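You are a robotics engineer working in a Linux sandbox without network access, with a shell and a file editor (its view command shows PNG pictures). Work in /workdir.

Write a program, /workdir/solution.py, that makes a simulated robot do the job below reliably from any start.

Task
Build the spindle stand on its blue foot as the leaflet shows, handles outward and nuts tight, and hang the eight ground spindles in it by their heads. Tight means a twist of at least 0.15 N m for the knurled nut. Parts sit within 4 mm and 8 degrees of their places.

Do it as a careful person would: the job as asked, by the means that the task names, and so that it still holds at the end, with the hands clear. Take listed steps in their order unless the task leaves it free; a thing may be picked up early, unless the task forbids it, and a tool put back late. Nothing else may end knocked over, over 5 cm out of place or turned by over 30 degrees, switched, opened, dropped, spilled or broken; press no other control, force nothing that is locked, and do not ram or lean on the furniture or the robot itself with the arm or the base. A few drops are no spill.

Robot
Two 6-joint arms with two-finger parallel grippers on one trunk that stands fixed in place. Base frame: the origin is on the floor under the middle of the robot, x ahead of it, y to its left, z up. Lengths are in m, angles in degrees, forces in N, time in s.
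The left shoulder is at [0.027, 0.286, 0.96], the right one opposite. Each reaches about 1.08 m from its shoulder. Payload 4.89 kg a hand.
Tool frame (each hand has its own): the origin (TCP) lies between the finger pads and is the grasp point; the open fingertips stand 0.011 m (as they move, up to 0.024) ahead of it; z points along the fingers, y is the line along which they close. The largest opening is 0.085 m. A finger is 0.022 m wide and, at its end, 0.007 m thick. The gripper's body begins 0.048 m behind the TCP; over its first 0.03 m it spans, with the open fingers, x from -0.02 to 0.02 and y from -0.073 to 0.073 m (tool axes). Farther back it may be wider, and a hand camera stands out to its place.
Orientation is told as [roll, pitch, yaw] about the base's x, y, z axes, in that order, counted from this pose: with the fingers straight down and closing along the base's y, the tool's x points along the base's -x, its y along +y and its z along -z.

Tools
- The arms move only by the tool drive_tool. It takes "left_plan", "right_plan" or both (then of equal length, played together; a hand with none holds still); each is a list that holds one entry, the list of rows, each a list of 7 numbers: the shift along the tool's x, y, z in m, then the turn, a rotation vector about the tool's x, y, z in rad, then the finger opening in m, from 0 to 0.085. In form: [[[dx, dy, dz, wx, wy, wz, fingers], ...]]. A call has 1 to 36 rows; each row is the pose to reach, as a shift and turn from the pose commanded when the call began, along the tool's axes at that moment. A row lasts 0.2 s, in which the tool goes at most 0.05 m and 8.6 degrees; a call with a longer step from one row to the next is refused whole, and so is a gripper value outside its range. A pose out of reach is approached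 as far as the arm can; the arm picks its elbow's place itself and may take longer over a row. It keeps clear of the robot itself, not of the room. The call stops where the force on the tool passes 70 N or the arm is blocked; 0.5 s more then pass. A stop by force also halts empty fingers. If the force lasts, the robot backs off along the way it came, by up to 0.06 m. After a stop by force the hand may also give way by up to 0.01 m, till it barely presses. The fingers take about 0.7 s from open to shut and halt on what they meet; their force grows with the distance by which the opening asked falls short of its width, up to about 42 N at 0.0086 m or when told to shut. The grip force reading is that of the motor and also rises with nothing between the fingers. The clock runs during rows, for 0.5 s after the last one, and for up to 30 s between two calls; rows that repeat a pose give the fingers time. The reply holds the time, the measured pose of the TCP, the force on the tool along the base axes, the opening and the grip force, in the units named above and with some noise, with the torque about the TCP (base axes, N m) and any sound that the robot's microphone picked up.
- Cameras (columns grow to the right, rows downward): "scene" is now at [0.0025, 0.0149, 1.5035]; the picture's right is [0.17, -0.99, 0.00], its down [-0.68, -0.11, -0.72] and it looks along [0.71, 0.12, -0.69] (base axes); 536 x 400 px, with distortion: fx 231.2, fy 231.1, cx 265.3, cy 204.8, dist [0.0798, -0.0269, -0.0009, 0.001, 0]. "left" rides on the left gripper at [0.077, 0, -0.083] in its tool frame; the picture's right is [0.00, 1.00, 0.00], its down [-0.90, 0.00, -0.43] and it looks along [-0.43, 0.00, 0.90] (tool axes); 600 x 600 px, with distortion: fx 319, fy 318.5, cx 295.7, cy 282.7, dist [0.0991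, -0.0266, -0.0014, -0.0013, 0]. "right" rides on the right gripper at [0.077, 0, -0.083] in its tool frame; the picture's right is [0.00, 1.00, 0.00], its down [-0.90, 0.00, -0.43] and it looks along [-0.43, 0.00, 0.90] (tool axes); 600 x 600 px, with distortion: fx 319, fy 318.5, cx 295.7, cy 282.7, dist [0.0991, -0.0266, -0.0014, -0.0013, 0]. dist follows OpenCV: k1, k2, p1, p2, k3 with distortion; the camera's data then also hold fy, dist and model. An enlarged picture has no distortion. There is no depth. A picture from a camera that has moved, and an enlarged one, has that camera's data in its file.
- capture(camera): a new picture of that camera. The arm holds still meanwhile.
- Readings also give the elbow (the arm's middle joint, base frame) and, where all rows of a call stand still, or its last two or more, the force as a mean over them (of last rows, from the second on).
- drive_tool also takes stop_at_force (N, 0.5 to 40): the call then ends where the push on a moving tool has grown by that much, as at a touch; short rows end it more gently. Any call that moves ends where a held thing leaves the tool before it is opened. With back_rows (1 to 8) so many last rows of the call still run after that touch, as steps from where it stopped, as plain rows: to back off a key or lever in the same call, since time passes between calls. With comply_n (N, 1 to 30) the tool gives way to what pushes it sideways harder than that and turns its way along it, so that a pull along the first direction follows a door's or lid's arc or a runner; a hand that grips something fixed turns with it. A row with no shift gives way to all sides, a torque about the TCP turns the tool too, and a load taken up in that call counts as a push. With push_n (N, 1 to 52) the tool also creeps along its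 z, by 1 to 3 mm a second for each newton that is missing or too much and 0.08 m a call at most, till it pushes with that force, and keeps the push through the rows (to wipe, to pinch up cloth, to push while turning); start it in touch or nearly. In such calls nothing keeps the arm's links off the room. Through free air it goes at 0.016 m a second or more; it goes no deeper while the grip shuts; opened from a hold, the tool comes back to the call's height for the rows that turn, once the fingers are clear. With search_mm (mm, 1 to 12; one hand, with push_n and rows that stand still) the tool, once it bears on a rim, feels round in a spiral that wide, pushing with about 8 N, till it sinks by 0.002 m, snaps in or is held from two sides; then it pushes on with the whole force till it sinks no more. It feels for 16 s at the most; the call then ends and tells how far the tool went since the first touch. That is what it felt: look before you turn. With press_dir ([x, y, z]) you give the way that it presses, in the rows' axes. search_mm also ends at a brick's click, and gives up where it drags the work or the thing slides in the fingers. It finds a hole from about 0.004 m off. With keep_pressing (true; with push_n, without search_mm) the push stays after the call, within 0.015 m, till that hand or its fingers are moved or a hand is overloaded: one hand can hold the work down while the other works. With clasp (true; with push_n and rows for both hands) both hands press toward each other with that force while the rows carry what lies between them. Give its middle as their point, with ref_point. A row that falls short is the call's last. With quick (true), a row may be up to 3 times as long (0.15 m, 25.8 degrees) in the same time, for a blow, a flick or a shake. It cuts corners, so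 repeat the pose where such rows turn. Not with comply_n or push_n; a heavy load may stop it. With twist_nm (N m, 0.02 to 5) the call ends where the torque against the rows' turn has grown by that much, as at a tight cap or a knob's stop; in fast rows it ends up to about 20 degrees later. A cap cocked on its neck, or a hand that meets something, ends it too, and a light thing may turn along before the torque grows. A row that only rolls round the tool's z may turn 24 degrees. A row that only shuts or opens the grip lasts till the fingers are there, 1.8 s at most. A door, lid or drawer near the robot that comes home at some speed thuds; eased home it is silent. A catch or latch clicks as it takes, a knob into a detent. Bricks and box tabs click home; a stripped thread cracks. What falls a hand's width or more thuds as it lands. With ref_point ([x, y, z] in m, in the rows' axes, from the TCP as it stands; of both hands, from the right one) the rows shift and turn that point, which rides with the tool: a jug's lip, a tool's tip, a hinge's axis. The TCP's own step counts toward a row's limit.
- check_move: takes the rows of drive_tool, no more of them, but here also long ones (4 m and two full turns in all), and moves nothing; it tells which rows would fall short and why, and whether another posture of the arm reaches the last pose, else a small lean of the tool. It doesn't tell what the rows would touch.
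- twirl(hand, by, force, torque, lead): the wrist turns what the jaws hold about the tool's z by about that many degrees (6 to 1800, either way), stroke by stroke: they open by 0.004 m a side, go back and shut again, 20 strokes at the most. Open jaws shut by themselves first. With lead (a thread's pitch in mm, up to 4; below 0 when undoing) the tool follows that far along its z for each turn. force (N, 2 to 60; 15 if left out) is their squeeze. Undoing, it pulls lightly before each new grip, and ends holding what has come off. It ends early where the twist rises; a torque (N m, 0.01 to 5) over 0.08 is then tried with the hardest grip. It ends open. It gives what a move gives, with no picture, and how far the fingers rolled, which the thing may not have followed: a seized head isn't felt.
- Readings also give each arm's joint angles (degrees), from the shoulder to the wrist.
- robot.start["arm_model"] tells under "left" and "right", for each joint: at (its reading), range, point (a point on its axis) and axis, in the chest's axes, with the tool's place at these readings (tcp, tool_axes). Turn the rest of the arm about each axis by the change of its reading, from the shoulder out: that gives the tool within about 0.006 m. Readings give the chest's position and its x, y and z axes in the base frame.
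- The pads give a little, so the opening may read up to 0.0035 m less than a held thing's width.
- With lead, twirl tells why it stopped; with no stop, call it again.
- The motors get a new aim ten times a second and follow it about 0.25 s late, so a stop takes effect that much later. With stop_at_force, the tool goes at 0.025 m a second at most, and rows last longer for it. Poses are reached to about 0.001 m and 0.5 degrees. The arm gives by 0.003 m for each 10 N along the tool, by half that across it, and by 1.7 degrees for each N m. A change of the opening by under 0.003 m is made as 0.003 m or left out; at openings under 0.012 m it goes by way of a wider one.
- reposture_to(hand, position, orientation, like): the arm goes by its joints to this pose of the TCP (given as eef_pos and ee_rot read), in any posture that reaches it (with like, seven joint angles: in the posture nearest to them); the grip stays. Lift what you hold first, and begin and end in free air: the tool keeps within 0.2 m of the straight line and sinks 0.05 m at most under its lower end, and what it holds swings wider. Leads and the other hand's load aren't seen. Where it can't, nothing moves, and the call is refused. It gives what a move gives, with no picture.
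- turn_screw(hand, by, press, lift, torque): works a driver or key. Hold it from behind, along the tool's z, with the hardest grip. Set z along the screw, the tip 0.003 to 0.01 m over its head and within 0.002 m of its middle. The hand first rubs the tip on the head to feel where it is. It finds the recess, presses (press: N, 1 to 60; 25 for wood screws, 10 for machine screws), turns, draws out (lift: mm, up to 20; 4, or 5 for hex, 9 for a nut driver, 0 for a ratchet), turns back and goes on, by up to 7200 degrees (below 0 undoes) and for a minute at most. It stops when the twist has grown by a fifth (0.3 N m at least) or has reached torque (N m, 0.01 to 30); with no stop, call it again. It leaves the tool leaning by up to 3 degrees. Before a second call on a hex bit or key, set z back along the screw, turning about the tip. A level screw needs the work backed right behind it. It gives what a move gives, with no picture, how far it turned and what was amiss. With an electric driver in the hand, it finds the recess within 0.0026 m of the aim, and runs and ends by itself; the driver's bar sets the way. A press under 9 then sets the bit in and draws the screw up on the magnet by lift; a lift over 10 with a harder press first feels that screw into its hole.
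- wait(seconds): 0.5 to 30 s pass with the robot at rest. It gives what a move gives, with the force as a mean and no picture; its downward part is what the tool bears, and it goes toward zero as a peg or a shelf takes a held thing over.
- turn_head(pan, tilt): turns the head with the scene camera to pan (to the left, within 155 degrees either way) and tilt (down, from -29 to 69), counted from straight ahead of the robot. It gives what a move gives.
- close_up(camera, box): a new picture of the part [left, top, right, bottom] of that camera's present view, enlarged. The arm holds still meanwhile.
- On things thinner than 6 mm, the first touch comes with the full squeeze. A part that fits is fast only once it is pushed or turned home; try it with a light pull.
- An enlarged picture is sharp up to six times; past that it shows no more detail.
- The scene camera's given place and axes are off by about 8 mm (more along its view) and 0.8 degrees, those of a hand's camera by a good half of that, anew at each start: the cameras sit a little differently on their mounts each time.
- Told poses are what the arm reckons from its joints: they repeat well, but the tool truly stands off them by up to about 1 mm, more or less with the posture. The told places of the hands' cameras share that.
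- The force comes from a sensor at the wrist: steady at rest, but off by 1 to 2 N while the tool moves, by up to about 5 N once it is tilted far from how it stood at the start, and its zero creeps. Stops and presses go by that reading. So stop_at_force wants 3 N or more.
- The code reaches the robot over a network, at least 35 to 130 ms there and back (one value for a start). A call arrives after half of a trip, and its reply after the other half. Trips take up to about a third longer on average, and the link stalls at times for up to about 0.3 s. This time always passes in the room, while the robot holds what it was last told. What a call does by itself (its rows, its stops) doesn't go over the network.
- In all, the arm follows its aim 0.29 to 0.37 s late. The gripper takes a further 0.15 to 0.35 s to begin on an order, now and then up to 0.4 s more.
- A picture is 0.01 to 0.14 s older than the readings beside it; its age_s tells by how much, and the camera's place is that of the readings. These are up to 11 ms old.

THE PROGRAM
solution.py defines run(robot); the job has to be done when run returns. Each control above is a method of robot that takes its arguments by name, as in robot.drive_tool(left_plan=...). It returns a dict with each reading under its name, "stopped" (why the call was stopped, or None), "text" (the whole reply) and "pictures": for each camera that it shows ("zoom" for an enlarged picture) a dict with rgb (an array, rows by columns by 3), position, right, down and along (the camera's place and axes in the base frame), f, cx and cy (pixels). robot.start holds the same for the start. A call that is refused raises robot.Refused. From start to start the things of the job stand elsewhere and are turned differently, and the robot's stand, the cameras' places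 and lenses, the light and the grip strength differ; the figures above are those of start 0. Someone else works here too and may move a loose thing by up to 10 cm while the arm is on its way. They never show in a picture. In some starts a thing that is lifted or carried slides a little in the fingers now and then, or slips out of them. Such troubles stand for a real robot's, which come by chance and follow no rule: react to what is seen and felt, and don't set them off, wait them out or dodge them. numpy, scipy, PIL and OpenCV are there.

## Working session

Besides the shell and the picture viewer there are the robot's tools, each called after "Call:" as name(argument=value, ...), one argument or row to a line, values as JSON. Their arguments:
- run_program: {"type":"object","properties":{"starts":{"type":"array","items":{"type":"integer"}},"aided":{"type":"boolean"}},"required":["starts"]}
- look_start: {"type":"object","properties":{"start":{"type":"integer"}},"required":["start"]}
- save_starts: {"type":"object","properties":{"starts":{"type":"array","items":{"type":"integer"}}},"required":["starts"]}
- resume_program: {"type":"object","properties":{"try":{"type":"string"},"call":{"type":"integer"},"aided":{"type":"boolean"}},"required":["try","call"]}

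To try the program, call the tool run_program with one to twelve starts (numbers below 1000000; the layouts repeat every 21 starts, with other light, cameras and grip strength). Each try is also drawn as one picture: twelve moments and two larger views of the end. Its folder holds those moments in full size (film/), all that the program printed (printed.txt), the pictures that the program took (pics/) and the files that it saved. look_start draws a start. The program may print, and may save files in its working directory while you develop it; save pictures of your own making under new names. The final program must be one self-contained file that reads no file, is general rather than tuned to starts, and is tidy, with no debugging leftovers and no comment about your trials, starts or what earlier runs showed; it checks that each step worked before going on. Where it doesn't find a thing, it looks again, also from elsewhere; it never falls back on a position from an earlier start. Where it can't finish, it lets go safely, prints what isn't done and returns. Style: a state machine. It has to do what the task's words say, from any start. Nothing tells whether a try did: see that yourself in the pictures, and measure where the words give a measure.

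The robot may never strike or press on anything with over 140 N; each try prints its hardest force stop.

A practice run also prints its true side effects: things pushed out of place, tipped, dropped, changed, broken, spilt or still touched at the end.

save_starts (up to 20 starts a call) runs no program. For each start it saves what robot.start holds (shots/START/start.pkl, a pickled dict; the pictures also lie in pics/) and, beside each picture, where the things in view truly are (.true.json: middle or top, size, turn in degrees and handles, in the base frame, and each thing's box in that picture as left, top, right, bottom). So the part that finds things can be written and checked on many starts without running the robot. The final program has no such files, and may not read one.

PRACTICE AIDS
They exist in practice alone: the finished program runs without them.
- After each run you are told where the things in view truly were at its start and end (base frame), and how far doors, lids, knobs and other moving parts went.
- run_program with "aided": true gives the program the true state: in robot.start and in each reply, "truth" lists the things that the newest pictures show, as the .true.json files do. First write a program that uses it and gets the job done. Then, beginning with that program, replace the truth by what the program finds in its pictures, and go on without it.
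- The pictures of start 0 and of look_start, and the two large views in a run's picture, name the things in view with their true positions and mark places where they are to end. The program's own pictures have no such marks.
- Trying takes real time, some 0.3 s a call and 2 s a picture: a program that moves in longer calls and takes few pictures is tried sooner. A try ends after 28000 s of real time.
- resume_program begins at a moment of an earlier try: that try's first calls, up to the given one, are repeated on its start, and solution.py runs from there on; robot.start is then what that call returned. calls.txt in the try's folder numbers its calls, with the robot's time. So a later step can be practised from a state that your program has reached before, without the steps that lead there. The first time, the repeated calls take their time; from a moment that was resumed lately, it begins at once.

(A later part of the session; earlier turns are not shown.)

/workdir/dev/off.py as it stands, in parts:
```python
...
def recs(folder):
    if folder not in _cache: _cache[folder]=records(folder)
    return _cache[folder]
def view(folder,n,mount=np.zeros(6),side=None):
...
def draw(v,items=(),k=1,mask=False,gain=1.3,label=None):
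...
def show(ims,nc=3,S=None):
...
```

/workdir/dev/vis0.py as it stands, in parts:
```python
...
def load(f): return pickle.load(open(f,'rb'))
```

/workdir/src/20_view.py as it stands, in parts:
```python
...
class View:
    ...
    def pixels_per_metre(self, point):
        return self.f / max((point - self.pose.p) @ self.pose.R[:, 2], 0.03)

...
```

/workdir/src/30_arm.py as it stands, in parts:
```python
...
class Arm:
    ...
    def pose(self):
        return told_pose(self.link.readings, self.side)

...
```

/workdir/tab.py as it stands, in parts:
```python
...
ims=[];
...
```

```bash
cd /workdir && cat src/50_bench.py src/55_hands.py src/60_foot.py
```

```text
# ---------------------------------------------------------------- the workplace

TRAVEL = 0.25
TABLE_TINTS = (0.02, -0.2)
PARKED = {"left": Pose([0.52, 0.48, 1.1], tool_axes()), "right": Pose([0.48, -0.42, 1.08], tool_axes())}


class Bench:
    """What is known of the workplace, and ways to look at it and to move about in it."""

    def __init__(self, robot):
        self.link = Link(robot)
        self.left, self.right = Arm(self.link, "left"), Arm(self.link, "right")
        self.top = USUAL_BENCH
        self.stand = self.rack = None
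        self.standing_legs = []
        self.legs_in = []
        self.plate_on = False

    # -- room

    def boxes(self):
        """The tall things in the way, each as a pose and half sizes."""
        leg = (0.007, 0.007, LEG_LENGTH / 2)
        boxes = [(pose @ Pose(Z * LEG_LENGTH / 2), leg) for pose in self.standing_legs]
        if self.rack is not None:
            boxes.append((self.rack @ Pose([0.29, 0.0, 0.1]), (0.05, 0.18, 0.12)))
        if self.stand is not None:
            boxes += [(self.stand @ Pose(corner - 0.015 * Z), (0.012, 0.012, 0.015)) for corner in CORNERS]
            boxes += [(self.stand @ Pose(CORNERS[k] + 0.05 * Z), leg) for k in self.legs_in]
            if self.plate_on:
                boxes.append((self.stand @ Pose(0.115 * Z), (0.137, 0.064, 0.019)))
        return boxes

    def clearance(self, pose, width):
        """The least gap between a hand at this pose and the tall things, or its body and the boards."""
        centres, radii = hand_balls(width)
        centres = pose(centres)
        gaps = [(centres[:, 2] - radii - self.top - BOARD_HEIGHT)[6:].min()]
        for box, half in self.boxes():
            outside = np.maximum(np.abs(box.inverse()(centres)) - half, 0)
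            gaps.append((np.linalg.norm(outside, axis=1) - radii).min())
        return min(gaps)

    def go(self, arm, goal, opening=None, hanging=0.0, step=ROW_SHIFT):
        """Travel above everything, with room for a load that hangs this far below the hand."""
        other = self.right if arm is self.left else self.left
        if min(norm(level(other.pose.p - goal.p)), norm(level(other.pose.p - arm.pose.p))) < 0.0:
            self.park(other)
        arm.travel(goal, self.top + TRAVEL + hanging, opening, step)

    def park(self, arm):
        if norm(arm.pose.p - PARKED[arm.side].p) > 0.02:
            arm.travel(PARKED[arm.side], self.top + TRAVEL)

    def vantage(self, arm, target, distance, lean=0, turn=0, roll=0):
        """A free pose within reach from which the arm's camera sees the target, or None."""
        for farther, more in product((1.0, 1.2, 1.45), range(0, 61, 10)):
            axes = tool_axes(arm.bearing(target) + turn, min(lean + more, 60), roll)
            pose = viewpoint(target, distance * farther, axes)
            if self.clearance(pose, FULL_OPEN) > 0.03 and arm.reaches(pose):
                return pose
        return None

    def view(self, arm, target, distance, opening=None, **how):
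        """Go and take a picture of a place."""
        pose = self.vantage(arm, target, distance, **how)
        if pose is None:
            raise Setback(f"the {arm.side} camera cannot get a view of the place")
        self.go(arm, pose, opening)
        return arm.look()

    def views(self, arm, target, distance):
        """Pictures of a place from one side after another, for as long as they are asked for."""
        for lean, turn, farther in ((0, 0, 1.0), (25, 30, 1.15), (25, -30, 1.15)):
            if self.vantage(arm, target, distance * farther, lean, turn) is not None:
                yield self.view(arm, target, distance * farther, FULL_OPEN, lean=lean, turn=turn)

    def without_stand(self, view):
        """The picture, with the stand's upper part left out."""
        view.hide(self.stand(box_corners(0.142, 0.07, PLATE_TOP - 0.01, STUD_TIP + 0.005)))
        return view

    def follow_plate(self, view, reach=0.006):
        """Measure the stand again by the plate that lies on it."""
        guess = self.stand @ Pose(PLATE_TOP * Z)
        plate, share = follow([view], plate_holes, guess, reach, 1, leeway(0.002, 0.002, yaw=0.5))
        note("stand by plate", (plate.p - guess.p) * 1e3, plate.yaw - guess.yaw, share)
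        if share < 0.5:
            raise Setback("the stand is no longer where it was")
        self.stand = plate @ Pose(-PLATE_TOP * Z)

    # -- the foot and the rack

    def foot_in(self, view, near, half):
        """The foot's pose as one picture shows it, or None."""
        centre = at_height(near, self.top + 0.012)
        pose, score = find_flat([view], is_blue, FOOT_BOXES, centre, half, 0.004, np.arange(-180, 0, 3), 0.02)
        if score < 0.4:
            return None
        pose = Pose(at_height(pose.p, self.top + FOOT_HEIGHT), pose.R)
        pose = scan([view], foot_outline, pose, 0.012, 3, 0.018)
        pose = refine([view], foot_shape, pose, leeway(0.004, 0.004, 0.006, 1, 1, 2))
        return pose if agreement([view], foot_shape, pose) > 0.55 else None

    def balance(self, arm, view, foot):
        """Take a camera's colour cast from the bare table round the foot."""
        plan = Plan(at_height(foot.p, self.top), 0.2, 0.004)
        colours, seen = plan.colours(view)
        beyond = (np.abs(foot.inverse()(plan.points))[..., :2] - [0.125, 0.08]).max(-1)
        red, blue, _ = tints(colours[seen & (beyond > 0.012) & (beyond < 0.035)])
        if len(red) > 100:
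            cast = np.clip([np.median(red), np.median(blue)] - np.array(TABLE_TINTS), -0.12, 0.12)
            arm.gains = arm.gains * np.exp([-cast[0], 0, -cast[1]])

    def find_foot(self, arm):
        """Look for the foot all over the bench; returns the picture that shows it."""
        for place in ([0.76, 0.17], [0.72, 0.4], [0.72, -0.05]):
            target = np.array([*place, self.top])
            for view in self.views(arm, target, 0.42):
                foot = self.foot_in(view, target, 0.45)
                if foot is not None:
                    self.stand = Pose(at_height(foot.p, self.top + FOOT_HEIGHT), about(Z, foot.yaw))
                    return view
        raise Setback("the foot was not found")

    def calibrate(self, arm):
        """Find how the arm's camera truly sits on it, from views of the foot; returns the foot's pose."""
        arm.mount, views, poses = np.zeros(6), [], []
        for lean, turn, roll in ((0, 0, 90), (0, 0, 0), (0, 0, -90), (35, -25, -30), (45, 0, 0), (35, 25, 30)):
            if self.vantage(arm, self.stand.p, 0.25, lean, turn, roll) is None:
                continue
            view = self.view(arm, self.stand.p, 0.25, FULL_OPEN, lean=lean, turn=turn, roll=roll)
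            foot = self.foot_in(view, self.stand.p, 0.3)
            if foot is None:
                continue
            if abs(wrap(foot.yaw - self.stand.yaw)) > 90:
                foot = foot @ Pose(np.zeros(3), about(Z, 180))
            views.append(view)
            poses.append(foot)
        if len(views) < 4:
            raise Setback("too few pictures showed the foot")
        mount, foot, misfit = calibrate(views, poses, foot_shape)
        note("calibrated", arm.side, len(views), mount[:3] * 1e3, np.degrees(mount[3:]), foot.p, foot.yaw, misfit)
        if misfit > 0.0009:
            raise Setback("the foot did not stay in one place")
        self.balance(arm, views[1], foot)
        arm.mount = mount
        return foot

    def find_rack(self):
        """Look for the board that holds the legs and the spindles."""
        target = np.array([self.stand.p[0] - 0.02, self.stand.p[1] - 0.3, self.top + BOARD_HEIGHT])
        for view in self.views(self.right, target, 0.4):
            rack, score = find_flat([view], is_wood, RACK_BOARD, target, 0.36, 0.004, np.arange(-24, 25, 2), 0.02)
            note("rack", rack.p, rack.yaw, score)
            if score > 0.45:
                self.rack = rack
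                return view
        raise Setback("the rack was not found")


# ---------------------------------------------------------------- taking hold


def take(arm, grasp, approach, width, slack=0.002):
    """Close in along the fingers, feeling for obstacles, and grip a thing of a known width."""
    opening, way = arm.opening, approach * grasp.R[:, 2]
    arm.settle(grasp.shifted(-way), along=grasp.R[:, 2])
    if arm.shift(grasp.p - arm.pose.p, stop_at_force=6) and norm(grasp.p - arm.pose.p) > slack:
        arm.shift(-way)
        raise Setback("the fingers met something")
    if abs(arm.grip(0) - width) > 0.003:
        note("width", arm.width)
        arm.grip(opening)
        arm.shift(-way)
        raise Setback("the fingers did not close on the part")


def holds(arm, width):
    return arm.opening == 0 and abs(arm.width - width) < 0.003


# ---------------------------------------------------------------- step 1: the foot


def plate_hold(stand):
    """Where the left hand will have to be to set the plate on a stand at this pose."""
    return Pose(stand([0, -0.05, PLATE_TOP]), tool_axes(stand.yaw + 90, 90, 90))


def in_reach(bench, stand):
    """Whether the left hand can do all the steps on a stand at this pose."""
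    above = [Pose(stand(corner + 0.24 * Z), tool_axes(stand.yaw + 90)) for corner in CORNERS * [0.8, 0.7, 1]]
    return abs(wrap(stand.yaw + 90)) < 25 and bench.left.reaches(plate_hold(stand), *above)


def place_for_foot(bench, views):
    """A free spot to turn the foot on, and the pose between the boards in which to build on it."""
    def taken(rgb):
        red, blue, _ = tints(rgb)
        return is_wood(rgb) | is_green(rgb) | is_yellow(rgb) | ((blue > 0.1) & (red > -0.15))

    plan = Plan(at_height(bench.rack([0, 0.3, 0]), bench.top + BOARD_HEIGHT), 0.32, 0.004)
    under_foot = (np.abs(bench.stand.inverse()(plan.points))[..., :2] < [0.135, 0.09]).all(-1)
    filled = ((plan.votes(views, taken) > 0) & ~under_foot).astype(np.uint8)
    filled = cv2.morphologyEx(filled, cv2.MORPH_OPEN, np.ones((3, 3), np.uint8))
    room = cv2.distanceTransform(1 - filled, cv2.DIST_L2, 5) * plan.cell
    ahead = plan.points[..., 0] - bench.rack.p[0]
    aside = plan.points[..., 1] - plan.points[..., 1].mean()
    worth = np.minimum(room, 0.17) - 0.3 * np.abs(ahead) - 0.05 * np.abs(aside)
    pivot = plan.points.reshape(-1, 3)[worth.argmax()]
    for forward, yaw in product(np.arange(0.02, 0.1, 0.01), (-90, -82)):
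        x = min(bench.rack.p[0] - 0.02, 0.72) + forward
        row = np.abs(plan.points[:, 0, 0] - x).argmin()
        y = plan.points[row, (np.minimum(room[row], 0.18) - 0.3 * np.abs(plan.points[row, :, 1] - pivot[1])).argmax(), 1]
        goal = Pose([x, y, bench.stand.p[2]], about(Z, yaw))
        if in_reach(bench, goal.shifted(-0.012 * X)):
            return at_height(pivot, goal.p[2]), goal
    raise Setback("there is no place for the foot within reach")


def slide_foot(bench, pivot, goal):
    """Take the foot by a socket and walk it to the goal, turning it on the way at `pivot`.

    The fingers cannot twist it against its friction outright, so it is kept gliding to and fro
    along the line from the socket to its middle, which takes no twist.
    """
    arm, foot = bench.left, bench.stand
    turn = wrap(goal.yaw - foot.yaw, 180)
    if abs(turn) < 20:
        pivot = (foot.p + goal.p) / 2
    stations = [(foot.p, 0.0), (pivot, 0.0), (pivot, turn), (goal.p, turn)]
    way = []
    for (p, a), (q, b) in zip(stations, stations[1:]):
        steps = int(np.ceil(max(norm(q - p) / 0.007, abs(b - a) / 4, 1)))
        way += [Pose(p + (q - p) * t, about(Z, foot.yaw + a + (b - a) * t)) for t in np.arange(1, steps + 1) / steps]

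    def merit(hold):
        poses = [pose @ hold for pose in [foot] + way[::-max(len(way) // 5, 1)]]
        postures = [arm.posture(pose) for pose in poses + [poses[0].shifted(0.08 * Z)]]
        if any(q is None for q in postures) or np.ptp([q[5] for q in postures]) > np.pi:
            return -np.inf
        gap = min(bench.clearance(pose.shifted(0.03 * Z), 0.05) for pose in poses)
        return min(gap, 0.03) - 0.004 * abs(postures[0][5]) - 0.02 * norm(poses[0].p - arm.base)

    holds = [Pose(corner + 0.004 * Z, tool_axes(head)) for corner in CORNERS for head in (0, 90, 180, 270)]
    hold = max(holds, key=merit)
    if merit(hold) == -np.inf:
        raise Setback("the foot is out of reach")
    bench.go(arm, (foot @ hold).shifted(0.035 * Z), 0.05)
    socket = foot @ Pose(level(hold.p))
    seen, share = follow([arm.look()], socket_shape, socket, 0.006, 0, leeway(0.003, 0.003))
    if share < 0.5:
        raise Setback("the foot is no longer where it was")
    take(arm, (foot @ hold).shifted(seen.p - socket.p), 0.035, 0.024)
    held = foot.inverse() @ arm.pose
    strokes = [pose @ Pose(0.011 * (-1) ** k * unit(level(held.p))) for k, pose in enumerate(way)] + way[-1:]
    stopped = arm.play([pose @ held for pose in strokes for _ in range(2)])
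    note("slid", arm.width, arm.reading("wrist_torque"))
    bench.stand = arm.pose @ held.inverse()
    arm.grip(0.05)
    arm.shift(0.06 * Z)
    if stopped:
        raise Setback("the foot stuck")


def measure_foot(bench):
    """Look at the bare foot again; keeps its pose with x to the robot's right."""
    for view in bench.views(bench.left, bench.stand.p, 0.27):
        foot = bench.foot_in(view, bench.stand.p, 0.3)
        if foot is not None:
            foot = refine([view], foot_shape, Pose(at_height(foot.p, bench.top + FOOT_HEIGHT), about(Z, foot.yaw)),
                          leeway(0.003, 0.003, yaw=2))
            bench.stand = Pose(foot.p, about(Z, wrap(foot.yaw + 90, 180) - 90))
            return
    raise Setback("the foot was lost from view")
```

```bash
cd /workdir && cat src/62_legs.py src/64_plate.py src/66_handles.py src/68_nuts.py
```

```text
# ---------------------------------------------------------------- step 2: the legs


def leg_end(eye):
    """A leg's lower end: its outline and the lower edges of the faces that are turned to the eye."""
    faces = [out for out in (X, -X, Y, -Y) if eye @ out > 0.02]
    runs = [0.005 * np.cross(Z, out) for out in faces]
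    return joined([bar_outline(eye, 0.006, 0.001, 0.02, 12),
                   *(segment(0.0057 * out - run, 0.0057 * out + run, out - Z, 10, -1) for out, run in zip(faces, runs))])


def held_leg(eye):
    return joined([leg_end(eye), leg_shape(eye)])


def find_legs(bench):
    """Find the legs that stand in the rack, with the left camera."""
    for view in bench.views(bench.left, bench.rack([0.02, 0, 0.06]), 0.33):
        rack, _ = follow([view], rack_shape, bench.rack, 0.018, 3, leeway(0.002, 0.002, yaw=1))
        found = [(rack @ slot, agreement([view], leg_shape, rack @ slot, 0.001)) for slot in LEG_SLOTS]
        note("legs", rack.p, rack.yaw, [(pose.p, round(share, 2)) for pose, share in found])
        bench.standing_legs = [pose for pose, share in found if share > 0.5]
        if len(bench.standing_legs) + len(bench.legs_in) >= 4:
            break
    if not bench.standing_legs:
        raise Setback("no leg was found in the rack")


def leg_grasp(bench, leg):
    """A grasp on a standing leg, with the hand leaning no more than its reach needs."""
    for lean, height, head in product(range(40, 66, 5), (0.07, 0.085, 0.1), (0, -90)):
        axes = tool_axes(leg.yaw + head, lean)
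        grasp = Pose(leg(height * Z) - 0.008 * axes[:, 2], axes)
        before = grasp.shifted(-0.045 * axes[:, 2])
        lowest = grasp.shifted(-0.006 * Z)
        if (bench.left.reaches(grasp, grasp.shifted(0.04 * Z))
                and min(bench.clearance(pose, 0.035) for pose in (lowest, before)) > 0.008
                and lowest(CAMERA)[2] > bench.stand.p[2] + 0.034):
            return grasp
    raise Setback("the leg is out of reach")


def fetch_leg(bench):
    """Take the nearest leg from the rack; returns its pose in the hand."""
    arm = bench.left
    leg = bench.standing_legs.pop(0)
    grasp = leg_grasp(bench, leg)
    bench.go(arm, grasp.shifted(-0.045 * grasp.R[:, 2]), 0.035)
    seen, share = follow([arm.look()], leg_shape, leg, 0, 0, leeway(0.0005, 0.001))
    note("leg", seen.p, seen.yaw, share)
    if share < 0.4:
        raise Setback("the leg is no longer where it was")
    take(arm, leg_grasp(bench, seen), 0.04, LEG_SIDE)
    held = arm.pose.inverse() @ seen
    arm.shift(0.04 * Z, step=0.01)
    return held


def seat_leg(bench, held, corner):
    """Put the leg in the hand into a socket."""
    arm = bench.left
    socket = bench.stand @ Pose(CORNERS[corner])

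    def hand_over(height):
        """The hand's pose that puts the leg upright, square with the socket and this high over it."""
        poses = [socket @ Pose(height * Z, about(Z, turn)) @ held.inverse() for turn in (0, 90, 180, 270)]
        return max(poses, key=lambda pose: pose.R[0, 2])

    bench.go(arm, hand_over(0.02), hanging=0.02)
    if not holds(arm, LEG_SIDE):
        raise Setback("the leg has left the hand")
    view = arm.look()
    socket, share = follow([view], socket_shape, socket, 0.005, 0, leeway(0.002, 0.002))
    leg = refine([view], held_leg, arm.pose @ held, leeway(0.001, 0.001, 0.002, 1, 1), (0.004, 0.002, 0.001))
    note("hover", socket.p, share, "leg moved", (leg.p - (arm.pose @ held).p) * 1e3, leg.tilt, agreement([view], held_leg, leg))
    if share < 0.5:
        raise Setback("the socket is no longer where it was")
    held = arm.pose.inverse() @ leg
    for attempt in range(6):
        arm.settle(hand_over(0.003), held.p, within=0.0003)
        note("aim", ((arm.pose @ held).p - socket.p) * 1e3)
        touched = arm.shift(-0.013 * Z, step=0.004, stop_at_force=3)
        note("down", touched, ((arm.pose @ held).p - socket.p) * 1e3, arm.force)
        if not touched:
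            break
        view = arm.look_at([socket(0.014 * d) for d in (X, -X, Y, -Y)] + [socket(0.02 * Z)], 6)
        socket = refine([view], socket_shape, socket, leeway(0.0005, 0.0005))
        leg = Pose(at_height((arm.pose @ held).p, socket.p[2]), (arm.pose @ held).R)
        leg = scan([view], leg_end, leg, 0.009, step=0.0005)
        leg = refine([view], leg_end, leg, leeway(0.001, 0.001), (0.0008, 0.0005))
        held = arm.pose.inverse() @ leg
        note("touch", socket.p, (leg.p - socket.p) * 1e3, agreement([view], socket_shape, socket), agreement([view], leg_end, leg))
        if norm(leg.p - socket.p) < 0.001:
            arm.feel(8, 0.002)
            if ((arm.pose @ held).p - socket.p)[2] < -0.003:
                break
        arm.shift(0.004 * Z)
    else:
        raise Setback("the leg would not enter its socket")
    depth = (socket.p - (arm.pose @ held).p)[2]
    arm.shift(-(SOCKET_DEPTH + 0.003 - depth) * Z, step=0.005, stop_at_force=10)
    note("home", ((arm.pose @ held).p - socket.p) * 1e3, arm.force)
    arm.grip(0.035)
    arm.shift(-0.06 * arm.pose.R[:, 2])
    view = arm.look()
    leg, share = follow([view], leg_shape, socket @ Pose(-SOCKET_DEPTH * Z), 0, 0, leeway(0.0005, 0.0005, 0.003, 0.5, 0.5))
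    note("seated", (leg.p - socket.p) * 1e3, leg.tilt, share)
    bench.legs_in.append(corner)


# ---------------------------------------------------------------- step 3: the plate

PLATE_THICKNESS, PLATE_RAILS = 0.006, 0.032


def stand_shape(eye):
    """The foot with its legs."""
    feet = [Pose(corner - SOCKET_DEPTH * Z) for corner in CORNERS]
    return joined([*(rectangle(corner, 0.012, 0.012, 5) for corner in CORNERS),
                   *(leg_shape(foot.inverse()(eye)).placed(foot) for foot in feet)])


def find_plate(bench):
    """The pose of the plate on its rails, with y pointing away from the robot."""
    target = at_height(bench.stand([-0.33, 0.12, 0]), bench.top + PLATE_RAILS + PLATE_THICKNESS)
    for view in bench.views(bench.left, target, 0.36):
        plate, score = find_flat([view], is_yellow, PLATE_BOXES, target, 0.3, 0.004, np.arange(-180, 0, 3), 0.016)
        plate = scan([view], plate_shape, plate, 0.009, 3, 0.009)
        plate, share = follow([view], plate_shape, plate, 0, 0, leeway(0.002, 0.002, 0.003, 1, 1, 1))
        note("plate", score, plate.p, plate.yaw, plate.tilt, share)
        if score > 0.5 and share > 0.6:
            return plate
    raise Setback("the plate was not found")


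def fetch_plate(bench):
    """Pinch the plate's near edge from a slant, and let it tip up into the fingers as they rise."""
    arm, plate = bench.left, find_plate(bench)
    slant, bite = np.radians(45), 0.018
    gap = (PLATE_THICKNESS + bite * np.sin(slant)) / np.cos(slant)
    opening = gap + 0.007
    edge = plate @ Pose([0, -0.064, -PLATE_THICKNESS])
    axes = tool_axes(90, 90 - np.degrees(slant), 90)
    forward, upward = axes[:, 2], np.cross(X, axes[:, 2])
    grasp = Pose((bite - fingertip_lead(opening)) * forward + (opening / 2 - 0.0015) * upward, axes)
    before = grasp.shifted([0, -0.034, 0.032])
    bench.go(arm, edge @ before, opening)
    view = arm.look()
    seen, share = follow([view], plate_shape, plate, 0, 0, leeway(0.001, 0.001, 0.001, yaw=0.5))
    note("plate close", seen.p, seen.yaw, share)
    if share < 0.5:
        raise Setback("the plate is no longer where it was")
    edge = seen @ Pose([0, -0.064, -PLATE_THICKNESS])
    if arm.play([edge @ grasp.shifted([0, -0.014, 0.01]), edge @ grasp], stop_at_force=7):
        arm.move(edge @ before)
        raise Setback("the fingers met something")
    width = arm.grip(0)
    note("pinched", width, gap, arm.force, arm.reading("wrist_torque"))
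    pivot, way = edge([0, 0.119, 0]), []
    for t in np.arange(1, 11) / 10:
        lifted = edge.turned(-edge.R[:, 0] * np.radians(25) * t, pivot)
        left = slant * (1 - t)
        gap = (PLATE_THICKNESS + bite * np.sin(left)) / np.cos(left)
        axes = tool_axes(90, 90 - np.degrees(left), 90)
        way.append(lifted @ Pose((bite - fingertip_lead(gap)) * axes[:, 2] + gap / 2 * np.cross(X, axes[:, 2]), axes))
    arm.play(way)
    note("tipped", arm.width, arm.force, arm.reading("wrist_torque"))
    held = way[-1].inverse() @ lifted @ Pose([0, 0.064, PLATE_THICKNESS])
    arm.shift(0.05 * Z, step=0.01)
    note("lifted", arm.width, arm.force, arm.reading("wrist_torque"))
    return held


def seat_plate(bench, held):
    """Lower the plate over the four studs, guided by the right camera."""
    arm, eye = bench.left, bench.right
    middle = bench.stand(PLATE_TOP * Z)
    views = [bench.view(eye, middle, 0.3, lean=20, turn=turn) for turn in (-10, 35)]
    stand, share = follow(views, stand_shape, bench.stand, 0.006, 1, leeway(0.002, 0.002, 0.001, yaw=1))
    note("stand by right", stand.p, stand.yaw, share)
    if share < 0.5:
        raise Setback("the stand is no longer where it was")
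    over = stand @ Pose((STUD_TIP + PLATE_THICKNESS + 0.008) * Z)
    arm.move(Pose(at_height(arm.pose.p, over.p[2] + 0.1), arm.pose.R), (over @ held.inverse()).shifted(0.06 * Z),
             over @ held.inverse(), step=0.025)
    for attempt in range(6):
        if not holds(arm, PLATE_THICKNESS):
            raise Setback("the plate has left the hand")
        view = eye.look()
        plate = scan([view], plate_shape, arm.pose @ held, 0.012, 4, 0.005)
        plate, share = follow([view], plate_shape, plate, 0, 0, leeway(0.002, 0.002, 0.003, 2, 2, 2))
        held = arm.pose.inverse() @ plate
        miss = max(norm(level(plate(corner) - over(corner))) for corner in CORNERS)
        note("plate in hand", (plate.p - over.p) * 1e3, plate.yaw - over.yaw, plate.tilt, share, miss)
        if miss > 0.001 or plate.tilt > 0.7:
            arm.settle(over @ held.inverse(), held.p, within=0.0004)
            continue
        arm.shift(-0.041 * Z, step=0.005, stop_at_force=8)
        note("lowered", ((arm.pose @ held).p - stand.p) * 1e3, arm.force, arm.reading("wrist_torque"))
        if (arm.pose @ held).p[2] < stand.p[2] + STUD_TIP - 0.008:
            break
        arm.move(over @ held.inverse(), step=0.01)
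    else:
        raise Setback("the plate would not go over the studs")
    arm.grip(0.03)
    arm.shift(-0.05 * arm.pose.R[:, 2])
    plate, share = follow([eye.look()], plate_shape, stand @ Pose(PLATE_TOP * Z), 0, 0, leeway(0.002, 0.002, 0.003, 2, 2, 2))
    note("plate seated", (plate.p - stand.p) * 1e3, plate.tilt, share)
    bench.plate_on = True
    arm.move(Pose(at_height(arm.pose.p, bench.top + TRAVEL), arm.pose.R))
    bench.park(eye)


# ---------------------------------------------------------------- step 4: the handles

BAR_WIDTH, BAR_HEIGHT = 0.018, 0.010


def handle_in(bench, view, near, half):
    """The rough pose of a handle that lies about in a picture, or None."""
    centre = at_height(near, bench.top + BOARD_HEIGHT + 0.007)
    pose, score = find_flat([bench.without_stand(view)], is_green, HANDLE_BOXES, centre, half, 0.002,
                            np.arange(0, 360, 6), 0.008)
    note("handle", pose.p, pose.yaw, score)
    return pose.shifted(0.003 * Z) if score > 0.35 else None


def find_handle(bench):
    """Find a handle that is not on the stand, and measure it from two sides."""
    arm = bench.left
    for place in ([-0.33, 0.0, 0], [-0.5, 0.0, 0], [0.0, 0.0, 0]):
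        target = at_height(bench.stand(place), bench.top)
        for view in bench.views(arm, target, 0.38):
            handle = handle_in(bench, view, target, 0.33)
            if handle is None:
                continue
            views = [bench.view(arm, handle.p, 0.27, lean=lean, turn=turn) for lean, turn in ((25, -40), (0, 0))]
            handle = handle_in(bench, views[-1], handle.p, 0.17)
            if handle is None:
                continue
            fits = []
            for roll, pitch in ((0, 0), (12, 0), (-12, 0), (0, 15), (0, -15)):
                guess = displaced(handle, leeway(roll=roll, pitch=pitch))
                guess = scan(views[::-1], handle_shape, guess, 0.006, 4, 0.009)
                fits.append(follow(views, handle_shape, guess, 0, 0, leeway(0.003, 0.003, 0.003, 6, 8, 3)))
                note("  fit", fits[-1][0].p, fits[-1][0].yaw, fits[-1][0].tilt, fits[-1][1])
                if fits[-1][1] > 0.8:
                    break
            handle, share = max(fits, key=lambda fit: fit[1])
            if share > 0.55:
                return handle
    raise Setback("no handle was found")


def fetch_handle(bench):
    """Take a handle by its bar; returns its pose in the hand."""
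    arm, handle = bench.left, find_handle(bench)
    opening = 0.029
    height = fingertip_lead(BAR_WIDTH) - BAR_HEIGHT + 0.0015
    grasps = [handle @ Pose(height * Z, tool_axes(head)) for head in (90, -90)]
    grasps = [grasp for grasp in grasps if arm.reaches(grasp, grasp.shifted(0.1 * Z))]
    if not grasps:
        raise Setback("the handle is out of reach")
    grasp = max(grasps, key=lambda grasp: min(bench.clearance(grasp, opening), 0.03) - 0.01 * grasp.R[0, 0])
    note("grasp", grasp.p, bench.clearance(grasp, opening))
    bench.go(arm, grasp.shifted(-0.025 * grasp.R[:, 2]), opening)
    seen, share = follow([arm.look()], handle_shape, handle, 0, 0, leeway(0.001, 0.001, yaw=1))
    note("handle close", (seen.p - handle.p) * 1e3, share)
    if share < 0.4:
        raise Setback("the handle is no longer where it was")
    take(arm, seen @ handle.inverse() @ grasp, 0.025, BAR_WIDTH, slack=0.005)
    held = arm.pose.inverse() @ seen
    arm.shift(0.03 * Z, step=0.01)
    return held


def handle_place(stand, end):
    """The pose of the handle at one end (1 or -1) of the stand, its loop outward."""
    return stand @ Pose([0.095 * end, 0, HANDLE_TOP], about(Z, 90 - 90 * end))


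def seat_handle(bench, held, end):
    """Lower the handle in the hand over the two studs at one end of the stand."""
    arm = bench.left
    above = STUD_TIP - PLATE_TOP + 0.005

    def hand_over():
        return handle_place(bench.stand, end).shifted(above * Z) @ held.inverse()

    bench.go(arm, hand_over())
    for attempt in range(4):
        if not holds(arm, BAR_WIDTH):
            raise Setback("the handle has left the hand")
        view = arm.look()
        bench.follow_plate(view)
        handle, share = follow([view], handle_shape, arm.pose @ held, 0.006, 1, leeway(0.002, 0.002, 0.002, 3, 1, 1))
        note("handle in hand", (handle.p - (arm.pose @ held).p) * 1e3, handle.tilt, share)
        held = arm.pose.inverse() @ handle
        arm.settle(hand_over(), held.p, within=0.0004)
        arm.shift(-(above + 0.003) * Z, step=0.005, stop_at_force=6)
        height = ((arm.pose @ held).p - handle_place(bench.stand, end).p)[2]
        note("lowered", ((arm.pose @ held).p - handle_place(bench.stand, end).p) * 1e3, arm.force, arm.reading("wrist_torque"))
        if height < 0.012:
            break
        arm.move(hand_over(), step=0.01)
    else:
        raise Setback("the handle would not go over the studs")
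    arm.grip(0.03)
    arm.shift(0.05 * Z)
    place = handle_place(bench.stand, end)
    handle, share = follow([arm.look()], handle_shape, place, 0, 0, leeway(0.001, 0.001, 0.002, 2, 2, 1))
    note("handle seated", (handle.p - place.p) * 1e3, handle.tilt, share)


# ---------------------------------------------------------------- step 5: the nuts

# A nut's frame lies in the middle of its knurl, z pointing away from the collar.
KNURL_RADIUS, KNURL_HALF, COLLAR_END = 0.0105, 0.0055, 0.0105
NUT_RIMS = np.array([(KNURL_HALF, 0.0098), (KNURL_HALF - 0.0007, KNURL_RADIUS), (0.0007 - KNURL_HALF, KNURL_RADIUS),
                     (-COLLAR_END, 0.0068)])


def nut_reach(axes, normals):
    """How far a nut stands out from its middle along each normal, for each direction of its axis."""
    along = (axes @ normals.T)[..., None]
    return (along * NUT_RIMS[:, 0] + np.sqrt(np.maximum(1 - along ** 2, 0)) * NUT_RIMS[:, 1]).max(-1)


def brass_outline(view, near, radius):
    """The normals of planes through the camera that touch the brass thing near a place, or None."""
    scale, middle = view.pixels_per_metre(near), view.project(near)
    rows, columns = np.indices(view.clear.shape)
    away = np.hypot(columns - middle[0], rows - middle[1])
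    mask = is_brass(view.smooth(0.0002 * scale)) & (away < radius * scale) & (view.clear > 0)
    size = max(int(0.0012 * scale), 2)
    mask = cv2.morphologyEx(mask.astype(np.uint8), cv2.MORPH_OPEN, np.ones((size | 1,) * 2, np.uint8))
    labels = cv2.connectedComponents(mask)[1]
    counts = np.bincount(labels[(away < 0.012 * scale) & (labels > 0)], minlength=1)
    if counts.max() < (0.008 * scale) ** 2:
        return None
    hull = cv2.convexHull(np.argwhere(labels == counts.argmax())[:, ::-1].astype(np.float32))[:, 0]
    rays, sight = unit(view.ray(hull)), unit(near - view.pose.p)
    flat = rays / (rays @ sight)[:, None] - sight
    first = unit(np.cross(sight, view.pose.R[:, 0]))
    outward = np.array([about(sight, angle) @ first for angle in range(0, 360, 12)])
    return unit(outward - (flat @ outward.T).max(0)[:, None] * sight)


def fit_nut(views, near):
    """The pose of the nut whose outline fits the pictures best, and the misfit; None if they show none."""
    count = 3000
    height = 1 - (2 * np.arange(count) + 1) / count
    turn = np.arange(count) * np.pi * (3 - np.sqrt(5))
    axes = np.c_[np.sqrt(1 - height ** 2)[:, None] * np.c_[np.cos(turn), np.sin(turn)], height]
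    for radius in (0.024, 0.016):
        outlines = [(view, brass_outline(view, near, radius)) for view in views]
        outlines = [(view, normals) for view, normals in outlines if normals is not None]
        if len(outlines) < 2:
            return None, np.inf
        normals = np.vstack([normals for _, normals in outlines])
        aims = np.concatenate([normals @ view.pose.p for view, normals in outlines]) - nut_reach(axes, normals)
        weights = np.ones_like(aims)
        for _ in range(6):
            middles = np.linalg.solve(np.einsum("kn,ni,nj->kij", weights, normals, normals),
                                      ((weights * aims) @ normals)[..., None])[..., 0]
            misses = middles @ normals.T - aims
            weights = 1 / (1 + (misses / 0.0004) ** 2)
        misfits = np.minimum(np.abs(misses), 0.001).mean(1)
        best = misfits.argmin()
        near = middles[best]
    note("   reverse", misfits[axes @ axes[best] < 0].min() * 1e3)
    return Pose(near, rotation(swing(Z, axes[best]))), misfits[best]
```

```bash
cd /workdir && cat dev/build.sh dev/tail.py dev/e3.py dev/off.py dev/t.py; ls runs shots
```

```text
#!/bin/bash
cd /workdir; cat src/*.py dev/tail.py "$@" > solution.py; python3 -m py_compile solution.py

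# ======== development only
import pickle, os, time as _time
np.set_printoptions(precision=4, suppress=True, linewidth=200)
class Recorder:
    def __init__(s, robot):
        s._r = robot; s.start = robot.start; s.Refused = robot.Refused; s.n = 0; s.log = []
        s._save('start', {}, robot.start)
    def _save(s, name, kw, r):
        r = dict(r); pics = {}
        for k, p in r.get('pictures', {}).items():
            p = dict(p); f = f'i{s.n:04d}_{k}.png'; cv2.imwrite(f, p['rgb'][:, :, ::-1]); p['rgb'] = f; pics[k] = p
        r['pictures'] = pics
        with open('rec.pkl', 'ab') as f: pickle.dump((s.n, name, kw, r), f)
    def __getattr__(s, name):
        def f(**kw):
            try: r = getattr(s._r, name)(**kw)
            except s.Refused as e:
                with open('rec.pkl', 'ab') as g: pickle.dump((s.n, 'refused', kw, {'text': str(e)}), g)
                raise
            s.n += 1; s._save(name, kw, r)
            x = extra(r)
            if x and name != 'close_up' and (not x.startswith('stopped in row') or '|' in x): print(f'   [{s.n} {name}]', x[:400])
            return r
        return f
def extra(r):
    skip = ('left_', 'right_', 'clock', 'chest', 'head', 'left joints', 'right joints', 'pictures', 'truth', 'taken')
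    return ' | '.join(l for l in r['text'].split('\n') if l and not l.startswith(skip))
def info(a, tag=''):
    l = a.link.readings; d = a.side
    print(f"{tag:12s}#{a.link.robot.n} t={l['clock']} p={l[d+'_eef_pos']} r={l[d+'_ee_rot']} F={l[d+'_force']} T={l[d+'_wrist_torque']} w={l[d+'_width']} g={l[d+'_gripper_force']}", 'STOP' if l['stopped'] else '')
def truth(link, name):
    return [(t['centre'], t['yaw'], t['tilt']) for t in link.readings.get('truth') or [] if name in t['name']]
def records(folder):
    out = []
    with open(f'/workdir/runs/{folder}/rec.pkl', 'rb') as f:
        while True:
            try: out.append(pickle.load(f))
            except EOFError: return out
def with_pics(folder, r):
    r = dict(r); r['pictures'] = {k: dict(p, rgb=cv2.imread(f'/workdir/runs/{folder}/' + p['rgb'])[:, :, ::-1].copy()) for k, p in r['pictures'].items()}
    return r
class Resumed:
    def __init__(s, robot, folder):
        s._r = robot; s.now = robot.start; s.start = with_pics(folder, records(folder)[0][3]); s.Refused = robot.Refused
    def __getattr__(s, n): return getattr(s._r, n)
def resumed(robot, folder, n):
    r = Resumed(robot, folder); rec = Recorder(r); rec.n = n; link = Link(rec); link.readings.update(r.now)
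    return link
_rec = None
def note(*a):
    print(f'#{_rec.n if _rec else 0}', *[round(x, 4) if isinstance(x, float) else x for x in a])
def begin(robot):
    global _rec
    _rec = Recorder(robot); return Bench(_rec)
def save(bench, name):
    d = {k: v for k, v in vars(bench).items() if k not in ('link', 'left', 'right')}
    enc = lambda v: ('P', v.p, v.R) if isinstance(v, Pose) else [enc(x) for x in v] if isinstance(v, list) else v
    d = {k: enc(v) for k, v in d.items()}
    pickle.dump((_rec.n, d, [(a.mount, a.gains, a.opening) for a in (bench.left, bench.right)]), open(f'state_{name}.pkl', 'wb'))
    print('SAVED', name, _rec.n)
def restore(robot, folder, name):
    global _rec
    n, d, arms = pickle.load(open(f'/workdir/runs/{folder}/state_{name}.pkl', 'rb'))
    r = Resumed(robot, folder); _rec = Recorder(r); _rec.n = n; b = Bench(_rec); b.link.readings.update(r.now)
    dec = lambda v: Pose(v[1], v[2]) if isinstance(v, tuple) and len(v) == 3 and isinstance(v[0], str) else [dec(x) for x in v] if isinstance(v, list) else v
    for k, v in d.items(): setattr(b, k, dec(v))
    for a, s in zip((b.left, b.right), arms): a.mount, a.gains, a.opening = s
    return b
def run(robot):
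    b=begin(robot); L,R=b.left,b.right
    b.park(R)
    v=b.find_foot(L); note('foot',b.stand.p,b.stand.yaw)
    b.stand=b.calibrate(L); b.top=b.stand.p[2]-FOOT_HEIGHT; b.stand=Pose(b.stand.p,about(Z,b.stand.yaw))
    v=b.view(L,at_height(b.stand.p,b.top)-0.03*X,0.45)
    vr=b.find_rack(); b.standing_legs=[b.rack@s for s in LEG_SLOTS]; b.park(R)
    pivot,goal=place_for_foot(b,[v]); note('place',pivot,goal.p,goal.yaw)
    for k in range(3):
        if norm(b.stand.p-goal.p)<0.012 and abs(wrap(b.stand.yaw-goal.yaw,180))<6: break
        try: slide_foot(b,pivot,goal)
        except Setback as s: note('SETBACK',s)
        measure_foot(b); note('foot',b.stand.p,b.stand.yaw,truth(b.link,'foot'))
    measure_foot(b)
    b.park(L); b.calibrate(R); b.park(R)
    save(b,'foot')
    find_legs(b); note(truth(b.link,'leg'))
    for c in range(4):
        held=fetch_leg(b); seat_leg(b,held,c)
    save(b,'legs')
    held=fetch_plate(b); seat_plate(b,held)
    save(b,'plate')
"""offline helpers: exec the sources, load recorded views"""
import glob,sys,time
exec(''.join(open(f).read() for f in sorted(glob.glob('/workdir/src/*.py')))+open('/workdir/dev/tail.py').read())
_cache={}
def recs(folder):
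    if folder not in _cache: _cache[folder]=records(folder)
    return _cache[folder]
def view(folder,n,mount=np.zeros(6),side=None):
    acc={}
    for k,name,kw,r in recs(folder):
        acc.update(r)
        if k==n and r.get('pictures'):
            side=side or kw.get('camera'); r=with_pics(folder,acc)
            pic=r['pictures'].get('zoom') or r['pictures'][side]
            if side=='scene': v=View(pic)
            else:
                tool=Pose(r[side+'_eef_pos'],Rotation.from_euler('xyz',r[side+'_ee_rot'],degrees=True).as_matrix()@FINGERS_DOWN)
                v=View(pic,mount,1.0,tool,r[side+'_width'])
            v.reply=r; return v
def oldview(f,mount=np.zeros(6),side='left'):
    pic,r,_=pickle.load(open(f'/workdir/runs/{f}.pkl','rb'))
    tool=Pose(r[side+'_eef_pos'],Rotation.from_euler('xyz',r[side+'_ee_rot'],degrees=True).as_matrix()@FINGERS_DOWN)
    return View(pic,mount,1.0,tool,r[side+'_width'])
def draw(v,items=(),k=1,mask=False,gain=1.3,label=None):
    im=np.clip(v.image*gain,0,255).astype(np.uint8)
    if mask: im[cv2.morphologyEx(v.clear,cv2.MORPH_GRADIENT,np.ones((2,2),np.uint8))>0]=(0,255,255)
    im=cv2.resize(im,None,fx=k,fy=k,interpolation=cv2.INTER_CUBIC)
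    for j,it in enumerate(items):
        P=seen_from(v,it[0],it[1]).placed(it[1]).points if isinstance(it,tuple) else np.reshape(it,(-1,3))
        for u in np.clip(v.project(P),-1e3,1e4): cv2.circle(im,(int(round(((u[0]+.5)*k-.5)*16)),int(round(((u[1]+.5)*k-.5)*16))),16,[(255,0,0),(0,255,0),(255,0,255)][j%3],-1,cv2.LINE_AA,4)
    im=np.ascontiguousarray(im[::-1,::-1])
    if label: cv2.putText(im,str(label),(4,16),0,0.5,(255,255,255),1)
    return im
def show(ims,nc=3,S=None):
    S=S or max(max(i.shape[:2]) for i in ims); a=[]
    for im in ims:
        if im.ndim==2: im=np.dstack([im]*3)
        im=np.clip(im,0,255).astype(np.uint8); k=S/max(im.shape[:2])
        if k!=1: im=cv2.resize(im,None,fx=k,fy=k,interpolation=cv2.INTER_AREA if k<1 else cv2.INTER_CUBIC)
        c=np.zeros((S,S,3),np.uint8); c[:im.shape[0],:im.shape[1]]=im[:S,:S]; a.append(c)
    while len(a)%nc: a.append(np.zeros((S,S,3),np.uint8))
    cv2.imwrite('/workdir/pics/m.png',np.vstack([np.hstack(a[i:i+nc]) for i in range(0,len(a),nc)])[:,:,::-1])
M0=np.r_[np.array([-2.8112,3.3612,-6.7835])/1000,np.radians([0.3903,0.1759,0.4389])]
def crop(v,items,point,half=30,k=6,gain=1.5):
    im=draw(v,items,k=k,gain=gain); u=v.project(point); x,y=(im.shape[1]-u[0]*k,im.shape[0]-u[1]*k)
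    return im[max(0,int(y-half*k)):int(y+half*k),max(0,int(x-half*k)):int(x+half*k)]
exec(open('/workdir/dev/off.py').read())
n,d,arms=pickle.load(open(f'/workdir/runs/010_start1/state_foot.pkl','rb')); M=arms[0][0]; MR=arms[1][0]
f='013_start1'; ims=[]
for ks,c in (((204,207),[0.662,-0.156,0.76]),((210,213),[0.574,-0.11,0.75])):
    vs=[view(f,k,MR) for k in ks]; t=time.time()
    p,e=fit_nut(vs,np.array(c)); print(p.p,p.R[:,2],p.tilt,e*1e3,time.time()-t)
    for v in vs:
        pts=np.vstack([circle(z*Z,r,40).points for z,r in NUT_RIMS])
        ims.append(draw(v,[p(pts)])); r,b,_=tints(v.smooth(1)); ims.append(np.dstack([is_brass(v.smooth(1))*255,-b*150,r*400])[::-1,::-1])
        u=v.project(p.p).astype(int); print([ (round(float(r[u[1],u[0]+k]),2),round(float(b[u[1],u[0]+k]),2)) for k in (-200,-160,-110,-70,70,110,160,200)])
show(ims,4,450)
runs:
002_start1
003_start0
004_start0
005_start0
006_start0
007_start0
008_start1
009_start1
010_start1
011_start1
012_start1
013_start1

shots:
0
1
10
11
12
13
14
15
16
17
18
19
2
3
4
5
6
7
8
9
```

```bash
cd /workdir && cat > dev/t.py <<'E'
exec(open('/workdir/dev/off.py').read())
n,d,arms=pickle.load(open(f'/workdir/runs/010_start1/state_foot.pkl','rb')); M=arms[0][0]; MR=arms[1][0]
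f='013_start1'; ims=[]
for k,name,kw,r in recs(f):
    if k>=196: print(k,name,{a:b for a,b in kw.items() if 'plan' not in a})
for ks,c in (((204,207),[0.662,-0.156,0.76]),((210,213),[0.574,-0.11,0.75])):
    vs=[view(f,k,MR) for k in ks]
    for v in vs:
        print(v.pose.p,v.pose.R[:,2],v.pixels_per_metre(np.array(c)))
        ims.append(draw(v,[]))
show(ims,2,700)
E
python3 dev/t.py; cat dev/e4.py; cat tab.py; python3 -c "
import json
d=json.load(open('/workdir/shots/1/pics/000_scene.true.json'))
print(json.dumps(d)[:3000])"
```

```text
196 capture {'camera': 'left'}
197 drive_tool {}
198 capture {'camera': 'left'}
199 drive_tool {}
200 drive_tool {}
201 capture {'camera': 'right'}
202 drive_tool {}
203 capture {'camera': 'right'}
204 close_up {'camera': 'right', 'box': [244, 137, 344, 237]}
205 drive_tool {}
206 capture {'camera': 'right'}
207 close_up {'camera': 'right', 'box': [244, 136, 344, 236]}
208 drive_tool {}
209 capture {'camera': 'right'}
210 close_up {'camera': 'right', 'box': [243, 136, 343, 236]}
211 drive_tool {}
212 capture {'camera': 'right'}
213 close_up {'camera': 'right', 'box': [244, 139, 344, 239]}
[ 0.6373 -0.1661  0.9243] [ 0.4031  0.1757 -0.8981] 12075.216790573188
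[ 0.5581 -0.1998  0.8799] [ 0.8039  0.3454 -0.4842] 12276.068198928402
[ 0.5514 -0.1236  0.9145] [ 0.3744  0.2315 -0.8979] 12063.472302608594
[ 0.4764 -0.1676  0.8693] [ 0.7503  0.4474 -0.4867] 12245.962569826854
def run(robot):
    b=restore(robot,'012_start1','plate'); L,R=b.left,b.right
    for end in (1,-1):
        held=fetch_handle(b); seat_handle(b,held,end)
    save(b,'handles')
    t=b.rack([-0.08,0.03,0.01])
    b.view(L,t,0.3,FULL_OPEN); b.park(L)
    b.view(R,t,0.3); print(truth(b.link,'nut'))
    for n in ([0.662,-0.156,0.765],[0.574,-0.11,0.755]):
        n=np.array(n)
        for lean,turn in ((0,0),(35,0)):
            b.view(R,n,0.17,lean=lean,turn=turn); R.look_at([n],45)
import json,glob,pickle
import numpy as np, cv2
ims=[];
for s in range(20):
    T={}
    for c in ['scene','left','right']:
        for t in json.load(open(f'shots/{s}/pics/000_{c}.true.json'))['things']:
            T[(t['name'],tuple(t['centre']))]=t
    st=pickle.load(open(f'shots/{s}/start.pkl','rb'))
    print('start',s, st['left_eef_pos'],st['right_eef_pos'],st['head pan, tilt'], st['chest position'])
    for n in sorted(set(k[0] for k in T)):
        L=[t for k,t in T.items() if k[0]==n]
        if len(L)>2: L=[L[0],L[-1]]
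        print('   ',n,[(t['centre'],t['yaw'],t['size']) for t in L])
{"time_s": 0.0, "things": [{"name": "stand foot", "centre": [0.782, 0.113, 0.757], "size": [0.25, 0.16, 0.034], "yaw": 154.0, "tilt": 0, "foot_top_z": [0.74, 0.774], "box": [244, 174, 297, 216]}, {"name": "hole plate", "centre": [0.846, 0.438, 0.775], "size": [0.216, 0.128, 0.006], "yaw": -86.0, "tilt": 0, "foot_top_z": [0.772, 0.778], "box": [189, 165, 235, 184]}, {"name": "lifting handle", "centre": [0.637, 0.563, 0.754], "size": [0.05, 0.124, 0.011], "yaw": -140.0, "tilt": 8, "foot_top_z": [0.739, 0.769], "box": [160, 193, 186, 206]}, {"name": "lifting handle", "centre": [0.714, 0.402, 0.754], "size": [0.05, 0.124, 0.011], "yaw": -82.0, "tilt": 0, "foot_top_z": [0.749, 0.76], "box": [203, 185, 217, 204]}, {"name": "stand leg", "centre": [0.715, -0.09, 0.83], "size": [0.012, 0.012, 0.16], "yaw": -90.0, "tilt": 0, "foot_top_z": [0.75, 0.91], "box": [310, 183, 318, 206]}, {"name": "stand leg", "centre": [0.715, -0.15, 0.83], "size": [0.012, 0.012, 0.16], "yaw": -90.0, "tilt": 0, "foot_top_z": [0.75, 0.91], "box": [323, 185, 332, 208]}, {"name": "stand leg", "centre": [0.715, -0.21, 0.83], "size": [0.012, 0.012, 0.16], "yaw": -90.0, "tilt": 0, "foot_top_z": [0.75, 0.91], "box": [336, 186, 347, 210]}, {"name": "stand leg", "centre": [0.715, -0.27, 0.83], "size": [0.012, 0.012, 0.16], "yaw": -90.0, "tilt": 0, "foot_top_z": [0.75, 0.91], "box": [350, 188, 363, 211]}, {"name": "ground spindle", "centre": [0.835, -0.068, 0.772], "size": [0.012, 0.012, 0.14], "yaw": -90.0, "tilt": 90, "foot_top_z": [0.766, 0.778], "box": [306, 178, 309, 198]}, {"name": "ground spindle", "centre": [0.835, -0.1, 0.772], "size": [0.012, 0.012, 0.14], "yaw": -90.0, "tilt": 90, "foot_top_z": [0.766, 0.778]}, {"name": "ground spindle",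 "centre": [0.835, -0.132, 0.772], "size": [0.012, 0.012, 0.14], "yaw": -90.0, "tilt": 90, "foot_top_z": [0.766, 0.778], "box": [319, 180, 322, 199]}, {"name": "ground spindle", "centre": [0.835, -0.164, 0.772], "size": [0.012, 0.012, 0.14], "yaw": -90.0, "tilt": 90, "foot_top_z": [0.766, 0.778], "box": [326, 181, 328, 194]}, {"name": "ground spindle", "centre": [0.835, -0.196, 0.772], "size": [0.012, 0.012, 0.14], "yaw": -90.0, "tilt": 90, "foot_top_z": [0.766, 0.778], "box": [332, 181, 336, 201]}, {"name": "ground spindle", "centre": [0.835, -0.228, 0.772], "size": [0.012, 0.012, 0.14], "yaw": -90.0, "tilt": 90, "foot_top_z": [0.766, 0.778], "box": [339, 181, 342, 197]}, {"name": "ground spindle", "centre": [0.835, -0.26, 0.772], "size": [0.012, 0.012, 0.14], "yaw": -90.0, "tilt": 90, "foot_top_z": [0.766, 0.778], "box": [345, 182, 350, 203]}, {"name": "ground spindle", "centre": [0.835, -0.292, 0.772], "size": [0.012, 0.012, 0.14], "yaw": -90.0, "tilt": 90, "foot_top_z": [0.766, 0.778], "box": [352, 184, 356, 199]}]}
```

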